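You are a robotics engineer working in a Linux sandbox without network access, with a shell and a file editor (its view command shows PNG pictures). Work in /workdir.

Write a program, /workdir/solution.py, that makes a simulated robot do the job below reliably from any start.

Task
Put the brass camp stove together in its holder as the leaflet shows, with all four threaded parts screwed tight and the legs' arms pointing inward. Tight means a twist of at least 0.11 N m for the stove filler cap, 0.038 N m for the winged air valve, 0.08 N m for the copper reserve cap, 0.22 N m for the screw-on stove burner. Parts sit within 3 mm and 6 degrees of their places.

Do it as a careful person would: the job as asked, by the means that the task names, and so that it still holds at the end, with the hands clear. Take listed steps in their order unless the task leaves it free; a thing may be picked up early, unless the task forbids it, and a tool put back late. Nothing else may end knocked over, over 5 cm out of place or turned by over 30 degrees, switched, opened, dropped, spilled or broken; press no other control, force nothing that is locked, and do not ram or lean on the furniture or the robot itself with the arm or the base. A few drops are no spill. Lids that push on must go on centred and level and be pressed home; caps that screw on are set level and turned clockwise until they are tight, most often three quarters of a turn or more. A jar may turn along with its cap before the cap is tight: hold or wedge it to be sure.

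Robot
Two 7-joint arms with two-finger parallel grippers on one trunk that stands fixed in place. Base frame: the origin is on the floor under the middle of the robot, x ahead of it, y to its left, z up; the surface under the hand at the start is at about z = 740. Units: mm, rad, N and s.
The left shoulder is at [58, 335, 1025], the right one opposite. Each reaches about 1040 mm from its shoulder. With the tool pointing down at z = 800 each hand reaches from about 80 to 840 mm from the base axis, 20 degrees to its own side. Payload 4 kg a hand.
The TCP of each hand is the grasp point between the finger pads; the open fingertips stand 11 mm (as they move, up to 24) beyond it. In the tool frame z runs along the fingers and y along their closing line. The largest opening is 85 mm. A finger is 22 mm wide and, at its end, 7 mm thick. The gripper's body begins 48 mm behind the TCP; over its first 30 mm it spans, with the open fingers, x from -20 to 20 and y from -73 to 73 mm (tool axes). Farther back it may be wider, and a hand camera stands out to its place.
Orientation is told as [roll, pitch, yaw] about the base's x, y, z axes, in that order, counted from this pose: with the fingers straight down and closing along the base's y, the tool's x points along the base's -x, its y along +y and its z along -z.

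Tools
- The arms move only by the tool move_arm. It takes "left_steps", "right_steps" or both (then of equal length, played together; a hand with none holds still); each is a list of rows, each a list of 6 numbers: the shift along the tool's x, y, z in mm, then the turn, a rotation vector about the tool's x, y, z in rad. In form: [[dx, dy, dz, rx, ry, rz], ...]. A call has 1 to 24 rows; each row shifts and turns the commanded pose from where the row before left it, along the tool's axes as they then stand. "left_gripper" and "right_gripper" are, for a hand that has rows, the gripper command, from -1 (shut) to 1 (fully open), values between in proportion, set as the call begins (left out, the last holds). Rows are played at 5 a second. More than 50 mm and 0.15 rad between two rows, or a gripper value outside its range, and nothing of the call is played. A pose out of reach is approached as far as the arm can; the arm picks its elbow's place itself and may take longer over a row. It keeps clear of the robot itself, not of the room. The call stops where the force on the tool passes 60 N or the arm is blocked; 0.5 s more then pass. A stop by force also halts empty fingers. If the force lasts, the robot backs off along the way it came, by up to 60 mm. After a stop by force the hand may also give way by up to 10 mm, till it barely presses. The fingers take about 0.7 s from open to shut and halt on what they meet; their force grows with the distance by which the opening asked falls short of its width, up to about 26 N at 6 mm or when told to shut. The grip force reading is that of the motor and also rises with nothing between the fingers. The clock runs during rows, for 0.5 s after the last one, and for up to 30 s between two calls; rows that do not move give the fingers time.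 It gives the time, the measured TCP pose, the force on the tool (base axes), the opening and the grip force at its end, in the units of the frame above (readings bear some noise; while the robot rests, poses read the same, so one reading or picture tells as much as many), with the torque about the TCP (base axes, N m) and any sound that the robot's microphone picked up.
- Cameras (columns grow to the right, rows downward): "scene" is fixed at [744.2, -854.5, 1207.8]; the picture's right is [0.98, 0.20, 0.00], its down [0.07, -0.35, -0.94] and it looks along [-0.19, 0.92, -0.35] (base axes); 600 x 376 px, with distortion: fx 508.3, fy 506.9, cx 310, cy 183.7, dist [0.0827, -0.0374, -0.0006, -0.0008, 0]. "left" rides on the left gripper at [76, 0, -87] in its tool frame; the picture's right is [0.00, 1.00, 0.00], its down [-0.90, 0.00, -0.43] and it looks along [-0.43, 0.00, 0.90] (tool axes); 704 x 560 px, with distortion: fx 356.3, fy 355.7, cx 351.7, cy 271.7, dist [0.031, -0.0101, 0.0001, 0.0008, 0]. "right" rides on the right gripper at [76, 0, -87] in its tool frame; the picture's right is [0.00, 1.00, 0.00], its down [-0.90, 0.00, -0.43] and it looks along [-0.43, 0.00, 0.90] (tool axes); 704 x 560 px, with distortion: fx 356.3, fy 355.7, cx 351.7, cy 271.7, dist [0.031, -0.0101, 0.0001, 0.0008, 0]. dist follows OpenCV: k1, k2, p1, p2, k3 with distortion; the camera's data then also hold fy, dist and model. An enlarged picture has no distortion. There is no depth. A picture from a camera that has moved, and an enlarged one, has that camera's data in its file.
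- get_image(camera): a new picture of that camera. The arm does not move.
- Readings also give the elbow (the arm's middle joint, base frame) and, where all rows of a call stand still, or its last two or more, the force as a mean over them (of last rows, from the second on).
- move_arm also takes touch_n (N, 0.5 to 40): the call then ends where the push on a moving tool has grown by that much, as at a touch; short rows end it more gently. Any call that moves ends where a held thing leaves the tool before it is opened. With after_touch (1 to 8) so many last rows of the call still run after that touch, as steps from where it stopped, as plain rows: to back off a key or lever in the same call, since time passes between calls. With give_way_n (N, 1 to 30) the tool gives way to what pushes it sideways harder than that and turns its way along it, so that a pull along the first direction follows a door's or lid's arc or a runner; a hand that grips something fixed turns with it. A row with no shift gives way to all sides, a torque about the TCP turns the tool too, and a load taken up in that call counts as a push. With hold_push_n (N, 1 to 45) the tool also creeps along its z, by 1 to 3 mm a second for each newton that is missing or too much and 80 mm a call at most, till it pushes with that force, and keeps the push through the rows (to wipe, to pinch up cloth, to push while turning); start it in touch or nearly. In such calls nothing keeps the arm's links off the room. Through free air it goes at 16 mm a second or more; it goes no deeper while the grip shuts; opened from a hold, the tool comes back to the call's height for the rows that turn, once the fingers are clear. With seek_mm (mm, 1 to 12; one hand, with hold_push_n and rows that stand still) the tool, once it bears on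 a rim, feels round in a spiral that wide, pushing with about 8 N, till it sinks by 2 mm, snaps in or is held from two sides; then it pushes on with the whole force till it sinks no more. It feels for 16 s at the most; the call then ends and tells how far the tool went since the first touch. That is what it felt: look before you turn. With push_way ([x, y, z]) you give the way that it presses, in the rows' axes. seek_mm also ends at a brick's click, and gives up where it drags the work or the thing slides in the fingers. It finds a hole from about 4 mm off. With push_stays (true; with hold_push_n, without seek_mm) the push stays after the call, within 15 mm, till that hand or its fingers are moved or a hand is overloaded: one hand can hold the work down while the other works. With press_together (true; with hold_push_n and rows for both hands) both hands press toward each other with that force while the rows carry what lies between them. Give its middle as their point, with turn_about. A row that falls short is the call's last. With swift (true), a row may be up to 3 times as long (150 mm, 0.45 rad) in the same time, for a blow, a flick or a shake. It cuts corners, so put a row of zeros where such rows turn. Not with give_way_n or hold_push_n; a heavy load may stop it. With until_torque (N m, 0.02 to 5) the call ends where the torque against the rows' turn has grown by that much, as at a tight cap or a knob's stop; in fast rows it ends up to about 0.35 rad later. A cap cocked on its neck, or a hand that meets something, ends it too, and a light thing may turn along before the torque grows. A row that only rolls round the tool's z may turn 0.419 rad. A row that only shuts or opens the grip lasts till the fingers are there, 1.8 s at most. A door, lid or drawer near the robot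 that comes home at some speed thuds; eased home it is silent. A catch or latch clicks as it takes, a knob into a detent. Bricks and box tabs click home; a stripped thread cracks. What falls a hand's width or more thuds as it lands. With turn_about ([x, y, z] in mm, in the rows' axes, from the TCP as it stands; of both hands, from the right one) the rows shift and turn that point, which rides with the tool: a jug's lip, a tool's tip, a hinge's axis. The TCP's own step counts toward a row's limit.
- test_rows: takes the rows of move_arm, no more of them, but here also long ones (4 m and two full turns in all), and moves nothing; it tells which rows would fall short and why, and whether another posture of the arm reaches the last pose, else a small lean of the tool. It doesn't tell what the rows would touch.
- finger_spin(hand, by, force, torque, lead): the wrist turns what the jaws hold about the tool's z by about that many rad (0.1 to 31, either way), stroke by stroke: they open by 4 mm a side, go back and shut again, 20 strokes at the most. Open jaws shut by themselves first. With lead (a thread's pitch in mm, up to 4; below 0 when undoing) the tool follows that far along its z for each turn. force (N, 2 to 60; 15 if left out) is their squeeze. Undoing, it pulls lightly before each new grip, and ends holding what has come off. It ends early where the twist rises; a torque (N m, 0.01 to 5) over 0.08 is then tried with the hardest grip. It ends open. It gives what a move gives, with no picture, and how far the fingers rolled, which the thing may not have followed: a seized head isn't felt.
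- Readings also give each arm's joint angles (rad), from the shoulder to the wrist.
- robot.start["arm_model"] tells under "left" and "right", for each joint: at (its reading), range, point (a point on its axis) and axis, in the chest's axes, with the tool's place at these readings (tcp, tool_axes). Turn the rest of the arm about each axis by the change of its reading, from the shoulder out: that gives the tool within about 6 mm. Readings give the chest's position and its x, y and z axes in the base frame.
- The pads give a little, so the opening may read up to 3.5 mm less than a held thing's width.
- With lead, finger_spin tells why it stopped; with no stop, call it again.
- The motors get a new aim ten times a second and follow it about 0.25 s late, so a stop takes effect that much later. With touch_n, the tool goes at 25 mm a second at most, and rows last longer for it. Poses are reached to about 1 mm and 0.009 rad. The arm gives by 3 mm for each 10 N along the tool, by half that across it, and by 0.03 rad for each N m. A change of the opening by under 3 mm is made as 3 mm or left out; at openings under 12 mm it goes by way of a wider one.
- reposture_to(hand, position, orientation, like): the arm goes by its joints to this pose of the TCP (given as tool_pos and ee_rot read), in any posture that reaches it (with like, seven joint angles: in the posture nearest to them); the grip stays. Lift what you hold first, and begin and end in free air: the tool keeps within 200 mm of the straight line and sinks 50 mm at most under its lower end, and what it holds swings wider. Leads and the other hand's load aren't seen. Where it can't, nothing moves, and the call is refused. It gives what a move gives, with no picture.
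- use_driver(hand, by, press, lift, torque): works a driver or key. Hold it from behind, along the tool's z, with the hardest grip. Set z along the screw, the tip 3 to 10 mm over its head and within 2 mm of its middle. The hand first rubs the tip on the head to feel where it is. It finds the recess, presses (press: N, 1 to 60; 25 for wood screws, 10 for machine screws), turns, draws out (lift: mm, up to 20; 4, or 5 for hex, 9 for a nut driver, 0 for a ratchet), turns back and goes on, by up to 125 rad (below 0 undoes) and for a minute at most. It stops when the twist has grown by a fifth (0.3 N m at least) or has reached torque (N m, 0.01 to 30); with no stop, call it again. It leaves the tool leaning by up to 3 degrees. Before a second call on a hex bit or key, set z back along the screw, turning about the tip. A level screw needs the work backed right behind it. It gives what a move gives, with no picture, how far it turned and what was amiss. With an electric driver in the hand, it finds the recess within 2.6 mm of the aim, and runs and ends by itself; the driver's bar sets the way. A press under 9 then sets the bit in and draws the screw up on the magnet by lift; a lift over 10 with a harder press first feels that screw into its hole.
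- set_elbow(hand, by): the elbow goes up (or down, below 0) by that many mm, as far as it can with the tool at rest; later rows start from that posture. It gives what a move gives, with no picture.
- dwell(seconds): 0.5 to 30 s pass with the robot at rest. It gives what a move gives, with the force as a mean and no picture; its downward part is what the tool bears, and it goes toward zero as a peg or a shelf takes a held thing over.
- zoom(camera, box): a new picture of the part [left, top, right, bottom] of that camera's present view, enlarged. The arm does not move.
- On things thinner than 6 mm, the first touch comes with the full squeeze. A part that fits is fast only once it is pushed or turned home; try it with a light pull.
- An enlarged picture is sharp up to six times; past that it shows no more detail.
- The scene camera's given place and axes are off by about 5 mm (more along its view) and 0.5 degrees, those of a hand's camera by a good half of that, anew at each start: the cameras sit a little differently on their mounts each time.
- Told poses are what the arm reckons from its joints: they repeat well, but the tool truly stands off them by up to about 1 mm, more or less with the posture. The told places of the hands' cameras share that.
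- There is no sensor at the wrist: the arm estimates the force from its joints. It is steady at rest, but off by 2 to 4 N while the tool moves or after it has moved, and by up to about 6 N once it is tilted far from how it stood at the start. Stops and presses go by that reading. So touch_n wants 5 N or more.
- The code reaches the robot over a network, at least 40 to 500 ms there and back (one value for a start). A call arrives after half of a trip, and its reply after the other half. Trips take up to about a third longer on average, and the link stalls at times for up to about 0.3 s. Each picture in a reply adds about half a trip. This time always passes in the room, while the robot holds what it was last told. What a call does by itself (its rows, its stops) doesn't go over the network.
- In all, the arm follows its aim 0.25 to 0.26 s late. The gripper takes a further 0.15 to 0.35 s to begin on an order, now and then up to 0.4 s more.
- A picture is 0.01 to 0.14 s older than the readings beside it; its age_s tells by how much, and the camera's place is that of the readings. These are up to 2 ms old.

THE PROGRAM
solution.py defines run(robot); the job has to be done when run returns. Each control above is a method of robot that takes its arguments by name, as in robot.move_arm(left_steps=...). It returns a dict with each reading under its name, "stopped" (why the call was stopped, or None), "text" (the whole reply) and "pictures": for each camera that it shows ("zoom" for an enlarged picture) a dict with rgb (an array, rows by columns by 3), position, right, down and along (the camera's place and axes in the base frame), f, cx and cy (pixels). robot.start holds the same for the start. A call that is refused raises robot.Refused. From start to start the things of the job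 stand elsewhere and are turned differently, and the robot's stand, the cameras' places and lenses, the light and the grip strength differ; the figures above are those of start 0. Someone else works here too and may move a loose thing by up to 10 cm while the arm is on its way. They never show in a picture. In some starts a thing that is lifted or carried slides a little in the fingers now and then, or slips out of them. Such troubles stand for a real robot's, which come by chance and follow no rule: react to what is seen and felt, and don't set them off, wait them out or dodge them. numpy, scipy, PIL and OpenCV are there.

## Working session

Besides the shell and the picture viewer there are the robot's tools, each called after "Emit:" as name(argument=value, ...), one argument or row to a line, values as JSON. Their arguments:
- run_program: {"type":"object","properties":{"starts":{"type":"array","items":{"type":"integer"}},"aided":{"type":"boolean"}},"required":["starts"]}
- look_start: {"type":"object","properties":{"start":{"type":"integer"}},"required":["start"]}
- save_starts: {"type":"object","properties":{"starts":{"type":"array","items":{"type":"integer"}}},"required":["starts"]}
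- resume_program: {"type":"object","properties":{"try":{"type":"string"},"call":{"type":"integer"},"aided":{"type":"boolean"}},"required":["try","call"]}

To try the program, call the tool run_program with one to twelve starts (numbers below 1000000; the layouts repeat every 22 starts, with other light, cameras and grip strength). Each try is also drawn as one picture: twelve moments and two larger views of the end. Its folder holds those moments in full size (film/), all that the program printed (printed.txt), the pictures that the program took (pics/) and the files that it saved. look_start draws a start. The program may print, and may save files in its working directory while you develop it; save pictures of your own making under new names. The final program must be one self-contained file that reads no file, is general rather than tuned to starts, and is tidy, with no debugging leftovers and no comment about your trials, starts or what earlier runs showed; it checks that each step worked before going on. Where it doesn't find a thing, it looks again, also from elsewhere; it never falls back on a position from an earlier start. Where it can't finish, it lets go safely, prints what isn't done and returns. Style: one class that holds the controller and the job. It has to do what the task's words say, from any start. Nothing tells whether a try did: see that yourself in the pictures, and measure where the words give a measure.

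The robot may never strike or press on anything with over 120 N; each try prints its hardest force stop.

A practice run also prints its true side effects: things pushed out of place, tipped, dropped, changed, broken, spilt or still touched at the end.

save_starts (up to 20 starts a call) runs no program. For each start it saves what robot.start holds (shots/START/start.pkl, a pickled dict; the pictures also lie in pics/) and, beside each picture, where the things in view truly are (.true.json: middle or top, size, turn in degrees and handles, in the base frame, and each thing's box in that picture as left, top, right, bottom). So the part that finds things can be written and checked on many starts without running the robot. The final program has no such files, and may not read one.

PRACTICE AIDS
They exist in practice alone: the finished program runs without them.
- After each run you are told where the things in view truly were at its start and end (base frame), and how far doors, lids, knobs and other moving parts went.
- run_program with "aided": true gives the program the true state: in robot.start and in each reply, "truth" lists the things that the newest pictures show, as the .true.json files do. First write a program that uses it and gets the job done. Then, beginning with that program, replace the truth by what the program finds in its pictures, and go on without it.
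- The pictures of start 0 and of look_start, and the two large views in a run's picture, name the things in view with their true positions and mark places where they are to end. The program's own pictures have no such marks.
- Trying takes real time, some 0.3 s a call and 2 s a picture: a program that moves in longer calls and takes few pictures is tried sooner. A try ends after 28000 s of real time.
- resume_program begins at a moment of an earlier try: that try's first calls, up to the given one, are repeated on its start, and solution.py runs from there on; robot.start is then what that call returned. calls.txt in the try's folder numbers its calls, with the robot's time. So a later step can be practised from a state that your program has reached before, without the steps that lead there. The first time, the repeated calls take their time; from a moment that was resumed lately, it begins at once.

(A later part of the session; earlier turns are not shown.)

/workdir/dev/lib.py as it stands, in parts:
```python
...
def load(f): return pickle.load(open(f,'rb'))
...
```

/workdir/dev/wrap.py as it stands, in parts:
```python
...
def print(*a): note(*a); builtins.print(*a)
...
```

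```bash
cd /workdir && cat > dev/reg_held_sum.py <<'E'
import pickle,numpy as np,collections
np.set_printoptions(precision=1,suppress=True)
R=[r for i in (0,1) for r in pickle.load(open(f'/tmp/held{i}.pkl','rb'))]
def far(a,b): return np.linalg.norm(a['pose'][:3,3]-b['pose'][:3,3])
def old(C): b=max(C[1:],key=lambda c:c['surplus']); return b if b['share']>max(1.15*C[0]['share'],.33) and b['surplus']>C[0]['surplus'] else C[0]
def rule(m,t=0):
    def f(C):
        v=lambda c:c['surplus']+t*c['count']*(min(c['tint'],.8)-.8)
        b=max(C[1:],key=v); return b if v(b)>v(C[0])+m*C[0]['count'] and b['share']>.33 else C[0]
    return f
print(len(R),collections.Counter((r['kind'],r['views']) for r in R))
for name,f in [('old',old)]+[(f'm{m} t{t}',rule(m,t)) for t in (0,.3) for m in (.02,.04,.07)]:
    a=[r for r in R if far(f(r['A']),r['A'][0])>1.5]; b=[r for r in R if far(f(r['B']),f(r['A']))>2]
    print(name,'changed',len(a),dict(collections.Counter(r['kind'][:5]+str(r['views']) for r in a)),'| missed',len(b),dict(collections.Counter(r['kind'][:5]+str(r['views']) for r in b)))
f=rule(.04)
for r in R:
    c=f(r['A'])
    if far(c,r['A'][0])>1.5: print('A',r['run'],r['call'],r['kind'],r['views'],(c['pose']-r['A'][0]['pose'])[:3,3],*[f"{x['share']:.2f}/{x['count']}/{x['tint']:.2f}" for x in (r['A'][0],c)])
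for r in R:
    c=f(r['B']); a=f(r['A'])
    if far(c,a)>2 and r['views']==2: print('B',r['run'],r['call'],r['kind'],f"{r['slide']:.0f}",(c['pose']-a['pose'])[:3,3],*[f"{x['share']:.2f}/{x['count']}/{x['tint']:.2f}" for x in (a,c,min(r['B'],key=lambda x:far(x,a)))],f"{min(far(x,a) for x in r['B']):.1f}")
E
python3 dev/reg_held_sum.py | cut -c1-210 | head -60
```

```text
374 Counter({('leg', 2): 69, ('air valve', 1): 56, ('filler cap', 2): 25, ('reserve cap', 2): 25, ('pot ring', 2): 25, ('air valve', 2): 24, ('burner', 2): 24, ('inner flame cap', 2): 24, ('outer flame cap', 2)
old changed 9 {'air v1': 6, 'pot r2': 1, 'leg2': 2} | missed 41 {'air v1': 25, 'burne1': 2, 'inner1': 1, 'reser2': 2, 'outer2': 2, 'outer1': 2, 'leg2': 4, 'reser1': 1, 'inner2': 1, 'fille2': 1}
m0.02 t0 changed 44 {'air v1': 38, 'inner1': 1, 'outer1': 1, 'pot r2': 1, 'leg2': 2, 'burne1': 1} | missed 23 {'air v1': 16, 'reser2': 2, 'leg2': 1, 'outer1': 1, 'inner2': 1, 'fille2': 1, 'outer2': 1}
m0.04 t0 changed 25 {'air v1': 19, 'inner1': 1, 'outer1': 1, 'pot r2': 1, 'leg2': 2, 'burne1': 1} | missed 30 {'air v1': 22, 'reser2': 2, 'leg2': 2, 'outer1': 1, 'inner2': 1, 'fille2': 1, 'outer2': 1}
m0.07 t0 changed 10 {'air v1': 6, 'pot r2': 1, 'leg2': 2, 'burne1': 1} | missed 37 {'air v1': 25, 'inner1': 1, 'reser2': 2, 'outer2': 2, 'outer1': 2, 'leg2': 2, 'reser1': 1, 'inner2': 1, 'fille2': 1}
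m0.02 t0.3 changed 42 {'air v1': 36, 'inner1': 1, 'outer1': 1, 'pot r2': 1, 'leg2': 2, 'burne1': 1} | missed 21 {'air v1': 16, 'reser2': 2, 'leg2': 1, 'outer1': 1, 'inner2': 1}
m0.04 t0.3 changed 24 {'air v1': 18, 'inner1': 1, 'outer1': 1, 'pot r2': 1, 'leg2': 2, 'burne1': 1} | missed 30 {'air v1': 23, 'reser2': 2, 'leg2': 2, 'outer1': 1, 'inner2': 1, 'fille2': 1}
m0.07 t0.3 changed 10 {'air v1': 6, 'pot r2': 1, 'leg2': 2, 'burne1': 1} | missed 36 {'air v1': 25, 'inner1': 1, 'reser2': 2, 'outer2': 1, 'outer1': 2, 'leg2': 2, 'reser1': 1, 'inner2': 1, 'fille2': 1}
A 031_start44 342 air valve 1 [-6.  -0.1  9.1] 0.64/142/0.83 0.75/142/0.85
A 031_start44 759 inner flame cap 1 [-2.   0.1  2.8] 0.77/96/0.93 0.83/96/0.93
A 031_start48 405 air valve 1 [ 1.   0.  -1.8] 0.73/176/0.63 0.78/176/0.63
A 031_start48 430 air valve 1 [ 1.  -0.  -2.2] 0.74/176/0.61 0.80/179/0.59
A 031_start48 482 air valve 1 [ 1.  -0.  -2.1] 0.75/176/0.59 0.79/179/0.58
A 031_start48 709 air valve 1 [ 0.9 -0.  -1.8] 0.76/176/0.61 0.80/179/0.60
A 031_start48 733 air valve 1 [ 0.8 -0.  -1.7] 0.76/176/0.59 0.79/179/0.57
A 031_start50 380 air valve 1 [-2.3  0.   2.4] 0.61/148/0.81 0.81/142/0.82
A 031_start56 342 air valve 1 [ 3.  -0.1 -5.1] 0.77/117/0.70 0.75/148/0.66
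A 038_start1 786 outer flame cap 1 [ 1.  -0.1 -1.2] 0.71/193/0.92 0.75/190/0.92
A 038_start13 337 air valve 1 [-7.4 -0.   8.1] 0.75/138/0.80 0.80/140/0.85
A 038_start16 364 air valve 1 [ 1.2  0.  -2. ] 0.60/178/0.81 0.75/148/0.78
A 038_start2 368 air valve 1 [ 1.5 -0.1 -1.7] 0.73/117/0.90 0.65/178/0.90
A 038_start2 915 pot ring 2 [-0.1 -0.   2.2] 0.38/643/0.84 0.61/682/0.91
A 038_start7 353 air valve 1 [-1.7 -0.   2.4] 0.72/148/0.81 0.76/148/0.80
A 040_start116 774 leg 2 [11.1 -0.1 15.5] 0.39/292/0.95 0.65/349/0.96
A 040_start116 844 leg 2 [-2.9  0.1  8.8] 0.59/237/0.86 0.71/235/0.86
A 031_start47 408 air valve 1 [-4.8 -0.2  5.4] 0.68/135/0.89 0.74/137/0.89
A 031_start49 339 air valve 1 [-4.3 -0.1  7.8] 0.61/114/0.70 0.70/115/0.76
A 031_start49 366 air valve 1 [ 1.9  0.  -2.8] 0.74/117/0.79 0.74/178/0.79
A 031_start52 350 air valve 1 [-2.3  0.   2.7] 0.73/148/0.87 0.89/117/0.87
A 031_start52 551 burner 1 [-1.9  0.  -4. ] 0.70/209/0.91 0.76/227/0.89
A 031_start54 323 air valve 1 [-6.3 -0.1  7. ] 0.71/136/0.91 0.76/138/0.90
A 038_start11 476 air valve 1 [-1.5  0.   1.9] 0.75/148/0.87 0.84/137/0.86
A 038_start17 319 air valve 1 [-2.7  0.1  3.2] 0.58/178/0.88 0.73/142/0.90
B 031_start53 235 reserve cap 18 [ 2.   0.1 -2.2] 0.82/185/0.87 0.76/173/0.86 0.62/176/0.88 1.2
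B 038_start18 957 leg 13 [ 11.1   0.2 -15.5] 0.50/282/0.95 0.57/224/0.89 0.51/282/0.95 0.1
B 038_start7 257 reserve cap 13 [-1.7 -0.1  2.2] 0.78/182/0.82 0.81/172/0.82 0.76/184/0.82 0.2
B 038_start7 934 leg 6 [ 0.9 -0.  -3. ] 0.57/306/0.93 0.56/313/0.93 0.57/309/0.93 0.1
B 038_start19 678 inner flame cap 17 [-5.8 -0.1 -1. ] 0.75/240/0.96 0.56/182/0.95 0.54/175/0.96 5.0
B 038_start4 138 filler cap 7 [ 1.6  0.  -1.9] 0.66/260/0.85 0.63/271/0.78 0.66/260/0.85 0.0
B 038_start9 705 outer flame cap 14 [ 2.4 -0.3 -5.5] 0.72/301/0.79 0.57/277/0.69 0.54/315/0.82 1.3
```

```bash
cd /workdir; ls; ls dev; cat build.sh; wc -l src/*; cat src/40_vision.py
```

```text
__pycache__
build.sh
dev
pics
runs
shots
solution.py
src
start0
aided.py
ba.py
base0.py
base1.py
bodies.pkl
cal.pkl
dims.py
force_straighten.py
gather.py
inner_cache.py
inner_lure.py
inner_tiles.py
laydown.py
laymix.py
leaf.py
lg
lib.py
old_held.py
ortho.py
poses.pkl
pv.py
r.py
rackwatch.py
reg_fit.py
reg_held.py
reg_held_sum.py
reg_seat.py
reg_sum.py
resume.py
sim.py
simleg.py
solution_035.py
solution_039.py
src_v1
src_v2
src_v3
src_v4
src_v5
src_v6
sub.py
tight.py
tile.py
top.py
vis0.py
wrap.py
x1.py
#!/bin/sh
# build.sh [dev files...]
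cd /workdir; cat src/[0-8]*.py "$@" > solution.py; python3 -m py_compile solution.py
    12 src/00_head.py
   219 src/10_geometry.py
   127 src/20_things.py
   238 src/30_arm.py
   217 src/35_grasp.py
   504 src/40_vision.py
   682 src/50_job.py
  1999 total


# ---------------------------------------------------------------- finding shapes in pictures

CELL = 2.5


def make_view(picture, screen=()):
    """A picture ready for measuring; screen holds the solids of the hand that may be in it."""
    u, _, v = np.linalg.svd(np.c_[picture["right"], picture["down"], picture["along"]])
    levels = [cv2.GaussianBlur(np.log(picture["rgb"].astype(np.float32) + 20), (0, 0), .6)]
    for _ in range(4):
        levels.append(cv2.pyrDown(levels[-1]))
    return Record(pose=frame(picture["position"], u @ v), levels=levels, maps={}, white=np.zeros(3), screen=screen,
                  f=np.array([picture["f"], picture.get("fy", picture["f"])]),
                  centre=np.array([picture["cx"], picture["cy"]]), bend=picture.get("dist", (0, 0))[:2],
                  size=np.array(picture["rgb"].shape[1::-1]))


def project(view, points):
    p = (points - view.pose[:3, 3]) @ view.pose[:3, :3]
    flat = p[..., :2] / np.maximum(p[..., 2:], 1)
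    r2 = np.minimum((flat * flat).sum(-1, keepdims=True), 2)
    return flat * (1 + view.bend[0] * r2 + view.bend[1] * r2 * r2) * view.f + view.centre


def shows(view, points, others=()):
    """Tells for each point whether it lies in the picture with nothing before it."""
    uv = project(view, points)
    seen = ((uv > 3) & (uv < view.size - 4)).all(1)
    if seen.any():
        seen[seen] = ~hidden([*view.screen, *others], points[seen], view.pose[:3, 3])
    return seen


def pixel_size(view, point):
    return max((point - view.pose[:3, 3]) @ view.pose[:3, 2], 50) / view.f[0]


def level_for(view, point, millimetres):
    return int(np.clip(np.log2(millimetres / pixel_size(view, point)) + .3, 0, 4))


def sample(image, uv):
    grid = uv.reshape(-1, uv.shape[-2], 2).astype(np.float32)
    values = cv2.remap(image, grid, None, cv2.INTER_LINEAR, borderMode=cv2.BORDER_REPLICATE)
    return values.reshape(*uv.shape[:-1], -1)


def in_the_way(view, point, size, solids):
    """Those solids that stand near the line of sight to a thing of this size."""
    line = point + np.linspace(0, 1, 16)[:, None] * unit(view.pose[:3, 3] - point) * 240
    return [s for s in solids if distance([s], line).min() < size + 10]


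def visible_outline(thing, pose, view, others):
    points, across = outline(thing, pose, view.pose[:3, 3])
    seen = shows(view, points + unit(view.pose[:3, 3] - points) * 2.5, others) if len(points) else []
    return points[seen], across[seen]


def edges_near(view, points, across, step):
    """Offsets and strengths of the picture's edges on short lines across the given edge points."""
    middle = points.mean(0)
    step = max(step, .75 * pixel_size(view, middle))
    level = level_for(view, middle, step)
    along = np.cross(unit(view.pose[:3, 3] - points), across)
    k = np.arange(-9, 10)
    uv = project(view, points)
    du, dv = (project(view, points + way * step) - uv for way in (across, along))
    grid = uv[:, None, None] + k[:, None, None] * du[:, None, None] + np.arange(-2, 3)[:, None] * dv[:, None, None]
    values = sample(view.levels[level], grid.reshape(len(points), -1, 2) / 2 ** level)
    values = values.reshape(len(points), len(k), 5, 3).mean(2)
    slope = np.linalg.norm(values[:, 2:] - values[:, :-2], axis=-1)
    a, b, c = slope[:, 1:-3], slope[:, 2:-2], slope[:, 3:-1]
    rise = np.maximum(b - np.minimum(slope[:, :-4], slope[:, 4:]), 0) * ((b >= a) & (b > c))
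    offsets = (k[3:-3] + np.clip(.5 * (a - c) / np.minimum(a - 2 * b + c, -1e-6), -.5, .5)) * step
    return offsets, rise ** 2 / (rise ** 2 + .06 ** 2), step


def fit(thing, pose, views, freedom, steps, others=(), axes=np.eye(3), swell=.1):
    """Moves a shape until its edges lie on those in the pictures.

    freedom is how far it may be off: three shifts (mm) and three turns (degrees), in the given axes;
    swell is how much wider or narrower than it is the shape may look.
    The result tells the share of its edges that were found, and their surplus over those that were not.
    """
    stiff = (np.r_[np.array(freedom) * np.repeat([1, np.pi / 180], 3), swell] + 1e-5) ** -2
    size = np.linalg.norm(thing.points - thing.middle, axis=1).max()
    blocks = [in_the_way(view, apply(pose, thing.middle), size, others) for view in views]
    moved = np.zeros(7)
    for step in steps:
        middle = apply(pose, thing.middle)
        rows = []
        for view, block in zip(views, blocks):
            points, across = visible_outline(thing, pose, view, block)
            if len(points) > 5:
                offsets, strengths, used = edges_near(view, points, across, step)
                rows.append(np.c_[across @ axes, np.cross(points - middle, across) @ axes, np.ones(len(points)),
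                                  np.full(len(points), used), offsets, strengths])
        if not rows:
            return Record(pose=pose, share=0.0, surplus=0.0, count=0)
        rates, used, offsets, strengths = np.split(np.vstack(rows), [7, 8, 21], axis=1)
        change = np.zeros(7)
        for width in (2.4, 1.8, 1.4, 1.1, 1.0):
            pull = strengths * np.exp(-.5 * ((offsets - (rates @ change)[:, None]) / (width * used)) ** 2)
            total = pull.sum(1)
            weight = total / (total + .15) / (4 * used[:, 0] ** 2)
            aim = (pull * offsets).sum(1) / (total + 1e-9)
            change = np.linalg.solve(rates.T @ (rates * weight[:, None]) + np.diag(stiff),
                                     rates.T @ (weight * aim) - stiff * moved)
        moved[:6] += change[:6]
        turn = Rotation.from_rotvec(axes @ change[3:6]).as_matrix()
        pose = frame(middle + axes @ change[:3], turn) @ frame(-middle) @ pose
    found = pull.max(1)
    return Record(pose=pose, share=float(found.mean()), surplus=float((found - .4).sum()), count=len(found))


def edge_maps(view, level):
    """For eight directions, how much each pixel looks like an edge across that direction."""
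    if level not in view.maps:
        gx, gy = (cv2.Sobel(view.levels[level], -1, *order) / 4 for order in ((1, 0), (0, 1)))
        xx, xy, yy = (gx * gx).sum(2), (gx * gy).sum(2), (gy * gy).sum(2)
        power = xx + yy + 1e-9
        maps = [((xx * c * c + 2 * xy * c * s + yy * s * s) / power) ** 4 * power / (power + .12 ** 2)
                for c, s in ((np.cos(at), np.sin(at)) for at in np.arange(8) * np.pi / 8)]
        view.maps[level] = np.pad(255 * np.array(maps), ((0, 0), (1, 1), (1, 1)), constant_values=50).astype(np.uint8)
    return view.maps[level]


def search(thing, poses, shifts, views, grain, others=(), keep=4):
    """Tries each pose with each shift and gives the best few; grain is the spacing of the shifts."""
    middle = apply(poses[0], thing.middle) + shifts.mean(0)
    size = np.linalg.norm(thing.points - thing.middle, axis=1).max()
    blocks = [in_the_way(view, middle, size, others) for view in views]
    ranked = []
    for pose in poses:
        total, weight = np.zeros(len(shifts)), .3
        for view, block in zip(views, blocks):
            points, across = outline(thing, pose, view.pose[:3, 3])
            every = max(1, len(points) // 70)
            points, across = points[::every], across[::every]
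            seen = shows(view, points + unit(view.pose[:3, 3] - points) * (2.5 + 2 * grain), block)
            if seen.sum() < 6:
                continue
            points, across = points[seen], across[seen]
            level = level_for(view, middle, grain * .7)
            maps = edge_maps(view, level)
            way = project(view, points + across) - project(view, points)
            bins = np.round(np.arctan2(way[:, 1], way[:, 0]) * 8 / np.pi).astype(int) % 8
            uv = np.clip(project(view, points + shifts[:, None]) / 2 ** level + 1.5, 0,
                         np.array(maps.shape[:0:-1]) - 1).astype(int)
            total += maps[bins, uv[..., 1], uv[..., 0]].sum(1) / 255 / len(seen)
            weight += seen.mean()
        ranked.append((total.max() / weight, shifted(pose, shifts[total.argmax()])))
    ranked.sort(key=lambda entry: -entry[0])
    return [Record(pose=pose, share=share) for share, pose in ranked[:keep]]


def colours(view, points, millimetres):
    """Log colours at the points, with the camera's cast taken out."""
    level = level_for(view, points.mean(0), millimetres)
    uv = project(view, points) / 2 ** level
    rows = np.resize(uv, (-(-len(uv) // 500), 500, 2))
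    return sample(view.levels[level], rows).reshape(-1, 3)[:len(uv)] - view.white


def greyest(logs):
    """The middle colour of the greyer half of these."""
    strength = np.linalg.norm(logs - logs.mean(1, keepdims=True), axis=1)
    return np.median(logs[strength <= np.median(strength)], axis=0)


def likeness(colour, logs):
    """How well log colours, counted from the table's grey, suit a material: from 0 to 1."""
    def above(value, limit, soft):
        return 1 / (1 + np.exp(np.clip((limit - value) / soft, -30, 30)))

    red, yellow, light = logs[:, 0] - logs[:, 1], logs[:, 1] - logs[:, 2], logs.mean(1)
    gold, warmth = yellow - 1.5 * red, red + yellow
    return {"brass": lambda: above(gold, .12, .025) * above(yellow, .25, .04),
            "copper": lambda: above(-gold, .2, .03) * above(red, .2, .03),
            "black": lambda: above(-light, .45, .06) * above(-warmth, -.15, .04),
            "steel": lambda: above(-abs(gold), -.16, .025) * above(-warmth, -.55, .06),
            "wood": lambda: above(warmth, .22, .04) * above(-abs(gold), -.14, .025),
            "green": lambda: above(-red, .15, .03),
            "paper": lambda: above(light, .12, .04) * above(-warmth, -.18, .04)}[colour]()


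def vote(colour, points, views, millimetres, others=()):
    """How well each point shows a material in those pictures that see it, and how many do."""
    total, count = np.zeros(len(points)), np.zeros(len(points))
    for view in views:
        seen = shows(view, points, others)
        if seen.any():
            total[seen] += likeness(colour, colours(view, points[seen], millimetres))
            count += seen
    return total, count


def tint(thing, colour, pose, views, others=()):
    """The share of a thing that shows its colour."""
    total, count = vote(colour, apply(pose, thing.core), views, 1, others)
    return total.sum() / (count.sum() + 3)


def peaks(scores, places, apart, count):
    """Indices of the best places that lie so far apart."""
    scores, found = scores.copy(), []
    while len(found) < count and scores.max(initial=0) > 0:
        found.append(scores.argmax())
        scores[np.linalg.norm(places - places[found[-1]], axis=1) < apart] = 0
    return found


def find_large(thing, colour, base, views, others=(), tries=5):
    """A thing that stands level with its origin at this height, anywhere before the robot."""
    xs, ys = np.arange(100, 1200, 10.0), np.arange(-650, 650, 10.0)
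    places, maps = lattice(xs, ys), {}
    layers = np.round(thing.core[:, 2] / 25) * 25
    for layer in set(layers):
        points = places + Z * (base + layer)
        total, count = vote(colour, points, views, 6, others)
        maps[layer] = (total / (count + 1) * (distance(others, points) > 0)).reshape(len(xs), -1)
    scores = []
    for yaw in range(0, 360, 10):
        cells = np.round(apply(turned(Z, yaw), thing.core)[:, :2] / 10).astype(int)
        scores.append(sum(np.roll(maps[layer], -cell, (0, 1)) for layer, cell in zip(layers, cells)).ravel())
    found, scores = [], np.array(scores)
    for at in peaks(scores.max(0), places, 80, tries):
        poses = [frame(places[at] + Z * base) @ turned(Z, yaw) for yaw in range(0, 360, 6)]
        found += search(thing, poses, lattice(spread(66, 6), spread(66, 6)), views, 7, others, 3)
    fits = [fit(thing, each.pose, views, (12, 12, 0, 0, 0, 6), (4, 3, 2, 1.5, 1.5), others) for each in found]
    for each in fits:
        each.score = each.share * each.count / (each.count + len(thing.edges) / 4) \
            * tint(thing, colour, each.pose, views, others) ** .5
    return sorted(fits, key=lambda each: -each.score)


def find_leaflet(views, others):
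    """The leaflet's pose: of the likely ones that with most paper just inside its outline and least just outside."""
    border = LEAFLET.points
    inward = unit(LEAFLET.middle - border)

    def framing(found):
        inside, outside = (vote("paper", apply(found.pose, border + inward * by), views, 4, others) for by in (12, -20))
        return inside[0].sum() / (inside[1].sum() + 50) - outside[0].sum() / (outside[1].sum() + 1)

    return max(find_large(LEAFLET, "paper", TABLE, views, others, 8), key=lambda each: framing(each) + each.score).pose


def mount_by_fingers(views, mount):
    """A hand camera's pose in the tool frame, as far as its pictures of the fully open fingers tell."""
    half, tip = FULL_OPENING / 2, fingertip(FULL_OPENING)
    side = [(11, tip - PAD_LENGTH), *((8 + 3 * x, tip - 3 + 3 * z) for x, z, _ in circle(12)[:4])]
    side += [(-x, z) for x, z in reversed(side)]
    fingers = shape([prism(side, at, at + 7, pose=turned(X, 90)) for at in (half, -half - 7)], 1)
    views = [Record(**{**vars(view), "pose": mount, "screen": ()}) for view in views]
    found = search(fingers, [np.eye(4)], lattice(spread(12, 1.5), spread(12, 1.5), spread(18, 3)) @ mount[:3, :3].T,
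                   views, 1.5)[0]
    return np.linalg.inv(fit(fingers, found.pose, views, (3, 3, 5, .4, .4, .4), (1.5, 1, .6, .4, .3, .3)).pose) @ mount


def calibrate(views, body, by_fingers):
    """The body's pose and a hand camera's pose in the tool frame, from its pictures of the body from many sides."""
    marks, tips = lattice((-60, 60), (-60, 60), (50, 90)), lattice([0], (-45, 45))
    fits = [fit(BODY, body, [view], (6, 6, 6, 1, 1, 2), (2.5, 1.8, 1.2, .8, .5, .4, .3)) for view in views]
    seen = [project(view, apply(found.pose, marks)) for view, found in zip(views, fits)]

    def unpack(x):
        mount = CAMERA @ frame(x[4:7], Rotation.from_rotvec(x[7:] / 500).as_matrix())
        for view in views:
            view.pose = view.carrier @ mount
        return frame((*body[:2, 3] + x[1:3], BODY_FOOT + x[3]), body[:3, :3]) @ turned(Z, x[0]), mount

    def misses(x):
        pose, mount = unpack(x)
        points = apply(pose, marks)
        off_tips = (apply(np.linalg.inv(mount), tips) - apply(np.linalg.inv(by_fingers), tips)) * [3, 3, 1.2]
        off_body = [(project(view, points) - uv).ravel() * pixel_size(view, points[0]) * found.share
                    for view, found, uv in zip(views, fits, seen)]
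        return np.concatenate([x[3:] / [2, 6, 6, 6, 3, 3, 3], off_tips.ravel(), *off_body])

    return unpack(optimize.least_squares(misses, np.zeros(10), loss="soft_l1", f_scale=.5).x)


def lying(kind, rests, step):
    """Turns that tilt and roll a part as listed and point it every way, about step degrees apart."""
    turns = []
    for tilt, roll in rests:
        count = int(360 * np.sin(np.radians(tilt)) / step)
        ways = np.arange(count) * 360 / count if count else kind.looks
        turns += [turned(Z, way) @ turned(Y, tilt) @ turned(Z, roll) @ frame(-kind.shape.middle) for way in ways]
    return turns


def in_the_open(kind, pose, solids):
    """The share of a part that lies outside the solids."""
    return (distance(solids, apply(pose, kind.shape.core)) > 0).mean()


def best_fits(kind, found, views, grain, others, rough=True):
    """Fits a part from each of these finds, rough or nearly exact; the fits that explain most come first."""
    freedom = np.repeat([2 * grain, np.degrees(3 * grain / kind.size)], 3) if rough else (1, 1, 1, 1, 1, 4)
    steps = grain * np.array([.6, .45, .3, .2, .15] if rough else [.25, .2, .15, .15])
    fits = [fit(kind.shape, each.pose, views, freedom, steps, others) for each in found]
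    for each in fits:
        each.tint = tint(kind.shape, kind.colour, each.pose, views, others)
        each.score = each.share * each.count / (each.count + len(kind.shape.edges) / 8) * min(1, .2 + 1.3 * each.tint)
        each.score *= max(1 - 2 * (heights(kind, each.pose, others) < -.5 - grain).mean(), .4)
        each.score *= np.interp(in_the_open(kind, each.pose, others), (.6, .78), (.5, 1))
    return sorted(fits, key=lambda each: -each.score)


def closest_fit(kind, pose, views, others):
    """The pose of a part in close pictures: as expected if that fits well, else any way it may lie there."""
    pose = shifted(pose, Z * max(-np.percentile(heights(kind, pose, others), 10), 0))
    found = best_fits(kind, [Record(pose=pose)], views, 2, others)
    if kind.thread and found[0].score < .6 and pose[2, 2] > .99:
        poses = [plumb(pose) @ turned(Z, roll) for roll in spread(12, 3)]
        upright = search(kind.shape, poses, lattice(*[spread(3.6, .6)] * 3), views, .7, others)
        upright = best_fits(kind, upright, views, 2, others, rough=False)
        found = upright if upright[0].score > found[0].score - .02 else found
    shifts = lattice(spread(12, 2), spread(12, 2), spread(6, 2))
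    middle = frame(apply(pose, kind.shape.middle))
    leaning = [(tilt, roll) for tilt in np.linspace(0, 180, 9)[1:-1] for roll in (kind.looks if kind is VALVE else [0])]
    for rests, step in ((kind.rests, np.clip(340 / kind.size, 5, 22)), (leaning, 22)):
        if found[0].score < .5:
            poses = [middle @ turn for turn in lying(kind, rests, step)]
            found += best_fits(kind, search(kind.shape, poses, shifts, views, 2, others, 5), views, 2, others)
            found.sort(key=lambda each: -each.score)
    best, lead = found[0], 1
    if kind in (RESERVE, INNER, OUTER, CUP, WINDSHIELD):
        flipped = Record(pose=best.pose @ frame(2 * kind.shape.middle) @ turned(X, 180))
        both = [best, *best_fits(kind, [flipped], views, 2, others)]
        signs = [right_way_round(kind, each, views, others) for each in both]
        best, lead = both[np.argmax(signs)], np.ptp(signs)
    best.sure = lead > .12
    return best


def right_way_round(kind, found, views, others):
    """How much speaks for a fit of a round part, against the same fit end for end."""
    if kind is CUP:
        return found.share + .04 * found.pose[2, 2]
    if kind is WINDSHIELD:
        return 1.5 * holes_below(found.pose, views, others)
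    return mouth_below(kind, found.pose, views, others)


def mouth_below(kind, pose, views, others):
    """How much the pictures speak for a cap's mouth being at the lower end of this pose, not at the upper one."""
    total, out = 0.0, circle(36)
    for view, (z, way) in itertools.product(views, ((0, -1), (2 * kind.shape.middle[2], 1))):
        points = apply(pose, out * kind.shape.solids[0].bore + Z * z)
        sights = unit(view.pose[:3, 3] - points)
        facing = way * sights @ pose[:3, 2]
        seen = (facing > .1) & shows(view, points + way * pose[:3, 2], others)
        if seen.sum() > 5:
            across = unit(np.cross(np.cross(out, Z) @ pose[:3, :3].T, sights))
            offsets, strengths, step = edges_near(view, points[seen], across[seen], .35)
            rim = (strengths * np.exp(-(offsets / step) ** 2 / 8)).max(1)
            total -= way * facing[seen] @ (rim - .5) / len(points)
    return total


def holes_below(pose, views, others):
    """How much the windshield's wall looks perforated near its lower end."""
    changes = [0.0]
    for view, radius, height in itertools.product(views, (27.2, 29.3), (9, 11, 16, 18)):
        points = apply(pose, circle(120) * radius + Z * height)
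        seen = shows(view, points, [*others, *placed(WINDSHIELD.shape.solids, pose)])
        light = colours(view, points, .5).mean(1)
        changes += list(abs(light - np.roll(light, 2))[seen & np.roll(seen, 2)])
    return np.percentile(changes, 85)


def held_fit(kind, tool, in_hand, views, others):
    """The pose of a part between the fingers, where it can only slide and turn along the pads."""
    axes = tool[:3, :3]
    fine = fit(kind.shape, tool @ in_hand, views, (1, .3, 2, .5, 3, 1), (1.2, .8, .5, .3, .25), others, axes)
    poses = [tool @ turned(Y, pivot) @ in_hand for pivot in spread(24, min(6, 200 / kind.size))]
    found = [each for x, z in itertools.product((-8, 0, 8), range(-9, 22, 6)) for each in search(
        kind.shape, [shifted(pose, axes @ (x, 0, z)) for pose in poses],
        lattice(spread(4, 2), [0], spread(2, 2)) @ axes.T, views, 2, others, 1)]
    slid = [fit(kind.shape, each.pose, views, (3, .3, 3, .5, 5, 1), (1.5, 1, .6, .3, .25), others, axes)
            for each in found]
    best = max(slid, key=lambda each: each.surplus)
    return best if best.share > max(1.15 * fine.share, .33) and best.surplus > fine.surplus else fine


def squeezed(planned, actual):
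    """A part's pose in the hand once the pads have centred it as planned; along the pads it stays as it was."""
    off = np.linalg.inv(planned) @ actual
    planned = planned @ turned(Z, heading(off[:3, 0] + np.cross(off[:3, 1], Z)))
    off = actual @ np.linalg.inv(planned)
    return frame(off[:3, 3] * [1, 0, 1]) @ turned(Y, np.degrees(turn_between(np.eye(4), off)[1])) @ planned


def ground(solids, places):
    """The places, set down on the highest wide top under each."""
    places = np.c_[places[:, :2], np.full(len(places), TABLE)]
    for s in solids:
        if s.radius > 100 and s.pose[2, 2] > .99 and s.z[1] - s.z[0] < 20:
            top = s.pose[2, 3] + s.z[1]
            places[(distance([s], places * [1, 1, 0] + Z * (top - .5)) < 0) & (places[:, 2] < top), 2] = top
    return places


def heights(kind, pose, solids):
    """How high the points of a part lie over the tops under them."""
    points = apply(pose, kind.shape.points)
    return (points - ground(solids, points))[:, 2]


def standing_out(image, mask):
    """How far each cell's colour is from the usual one near it; cells at the mask's rim are not judged."""
    filled = np.where(mask[..., None], image, np.median(image[mask], axis=0))
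    usual = cv2.medianBlur(np.clip(filled * 80 + 128.5, 0, 255).astype(np.uint8), 39) / 80 - 1.6
    return np.where(cv2.erode(mask.astype(np.uint8), np.ones((5, 5))), np.linalg.norm(image - usual, axis=2), np.inf)


def chart(views, middle, reach, solids):
    """A map of the flat tops round a place: what each picture shows there and how much that stands out in all."""
    axis = spread(reach, CELL)
    places = ground(solids, middle + lattice(axis, axis)).reshape(len(axis), -1, 3)
    odd, layers = np.full(places.shape[:2], np.inf), []
    for view in views:
        seen = shows(view, places.reshape(-1, 3) + Z, solids).reshape(odd.shape)
        if seen.any():
            image = np.zeros(places.shape, np.float32)
            image[seen] = colours(view, places[seen], CELL * .7)
            layers.append((seen, image[seen]))
            for top in set(places[seen, 2]):
                odd = np.minimum(odd, standing_out(image, seen & (places[..., 2] == top)))
    return Record(places=places, layers=layers, odd=np.where(odd < 9, np.clip(odd / .25, 0, 1), .4))


def coloured(area, colour):
    """How well each cell of a chart shows a material."""
    total, count = np.zeros(area.odd.shape), np.full(area.odd.shape, .3)
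    for seen, logs in area.layers:
        total[seen] += likeness(colour, logs)
        count += seen
    return total / count


def heaps(area):
    """Solids round the heaps of green cloth in a charted area."""
    cloth = cv2.morphologyEx((coloured(area, "green") > .55).astype(np.uint8), cv2.MORPH_OPEN, np.ones((5, 5)))
    count, labels = cv2.connectedComponents(cloth)
    patches = [area.places[labels == label, :2] for label in range(1, count)]
    return [prism(cells[spatial.ConvexHull(cells).vertices], TABLE, TABLE + 130)
            for cells in patches if len(cells) > 200]


def beyond(corners, points):
    """How far each point lies outside the corners' convex outline, seen from above."""
    walls = spatial.ConvexHull(corners[:, :2]).equations
    return (points[..., :2] @ walls[:, :2].T + walls[:, 2]).max(-1)


def footprint(kind, turn):
    """A filter for a chart that answers to a part's outline with nothing round it."""
    axis = spread(kind.size + 16, CELL)
    away = beyond(apply(turn, kind.shape.points), lattice(axis, axis)).reshape(len(axis), -1)
    inside, halo = away < 1, (away > 6) & (away < 14)
    return inside / inside.sum() - .6 * halo / halo.sum()


def plugged(solids):
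    return [Record(**{**vars(s), "bore": 0}) for s in solids]


def resting_turns(kind):
    """All the poses in which a part can rest on the plane z = 0 with its middle over the origin."""
    turns = lying(kind, kind.rests, np.clip(400 / kind.size, 6, 24))
    return [shifted(turn, -Z * apply(turn, kind.shape.points)[:, 2].min()) for turn in turns]


def lures(kind, area, marks, others):
    """The places in a charted area that look most like a part, each with how much it does."""
    free = np.minimum(*(distance(plugged(others), area.places + Z * height) for height in (7, 16))) > 3
    near_kit = np.interp(beyond(marks, area.places), (60, 140), (1, .4))
    signs = coloured(area, kind.colour) * (.15 + area.odd) * free * near_kit
    lure = np.max([cv2.filter2D(signs, -1, footprint(kind, turn)) for turn in resting_turns(kind)], axis=0).ravel()
    places = area.places.reshape(-1, 3)
    best = peaks(lure, places, min(kind.size + 8, 32), 45 if kind is INNER else 20 if kind.colour == "steel" else 6)
    return [(places[at], lure[at]) for at in best if lure[at] > .25 * lure.max()]


def hunt(kind, spots, views, others):
    """The likeliest poses of a part that rests near one of these places, one for each place."""
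    turns, found = resting_turns(kind), []
    shifts = lattice(*[spread(min(6 + kind.size / 3, 21), 3)] * 2, (0, 4, 9))
    for place, lure in spots:
        near = [view for view in views if shows(view, place[None] + Z * 10)[0]]
        if near:
            poses = [shifted(turn, place) for turn in turns]
            best = best_fits(kind, search(kind.shape, poses, shifts, near, 3, others, 3), near, 3, others)[0]
            best.promise = best.score * lure ** .5 * in_the_open(kind, best.pose, plugged(others))
            found.append(best)
    middles = np.array([apply(each.pose, kind.shape.middle) for each in found])
    return [found[at] for at in peaks(np.array([each.promise for each in found]), middles, 15, 10)]
```

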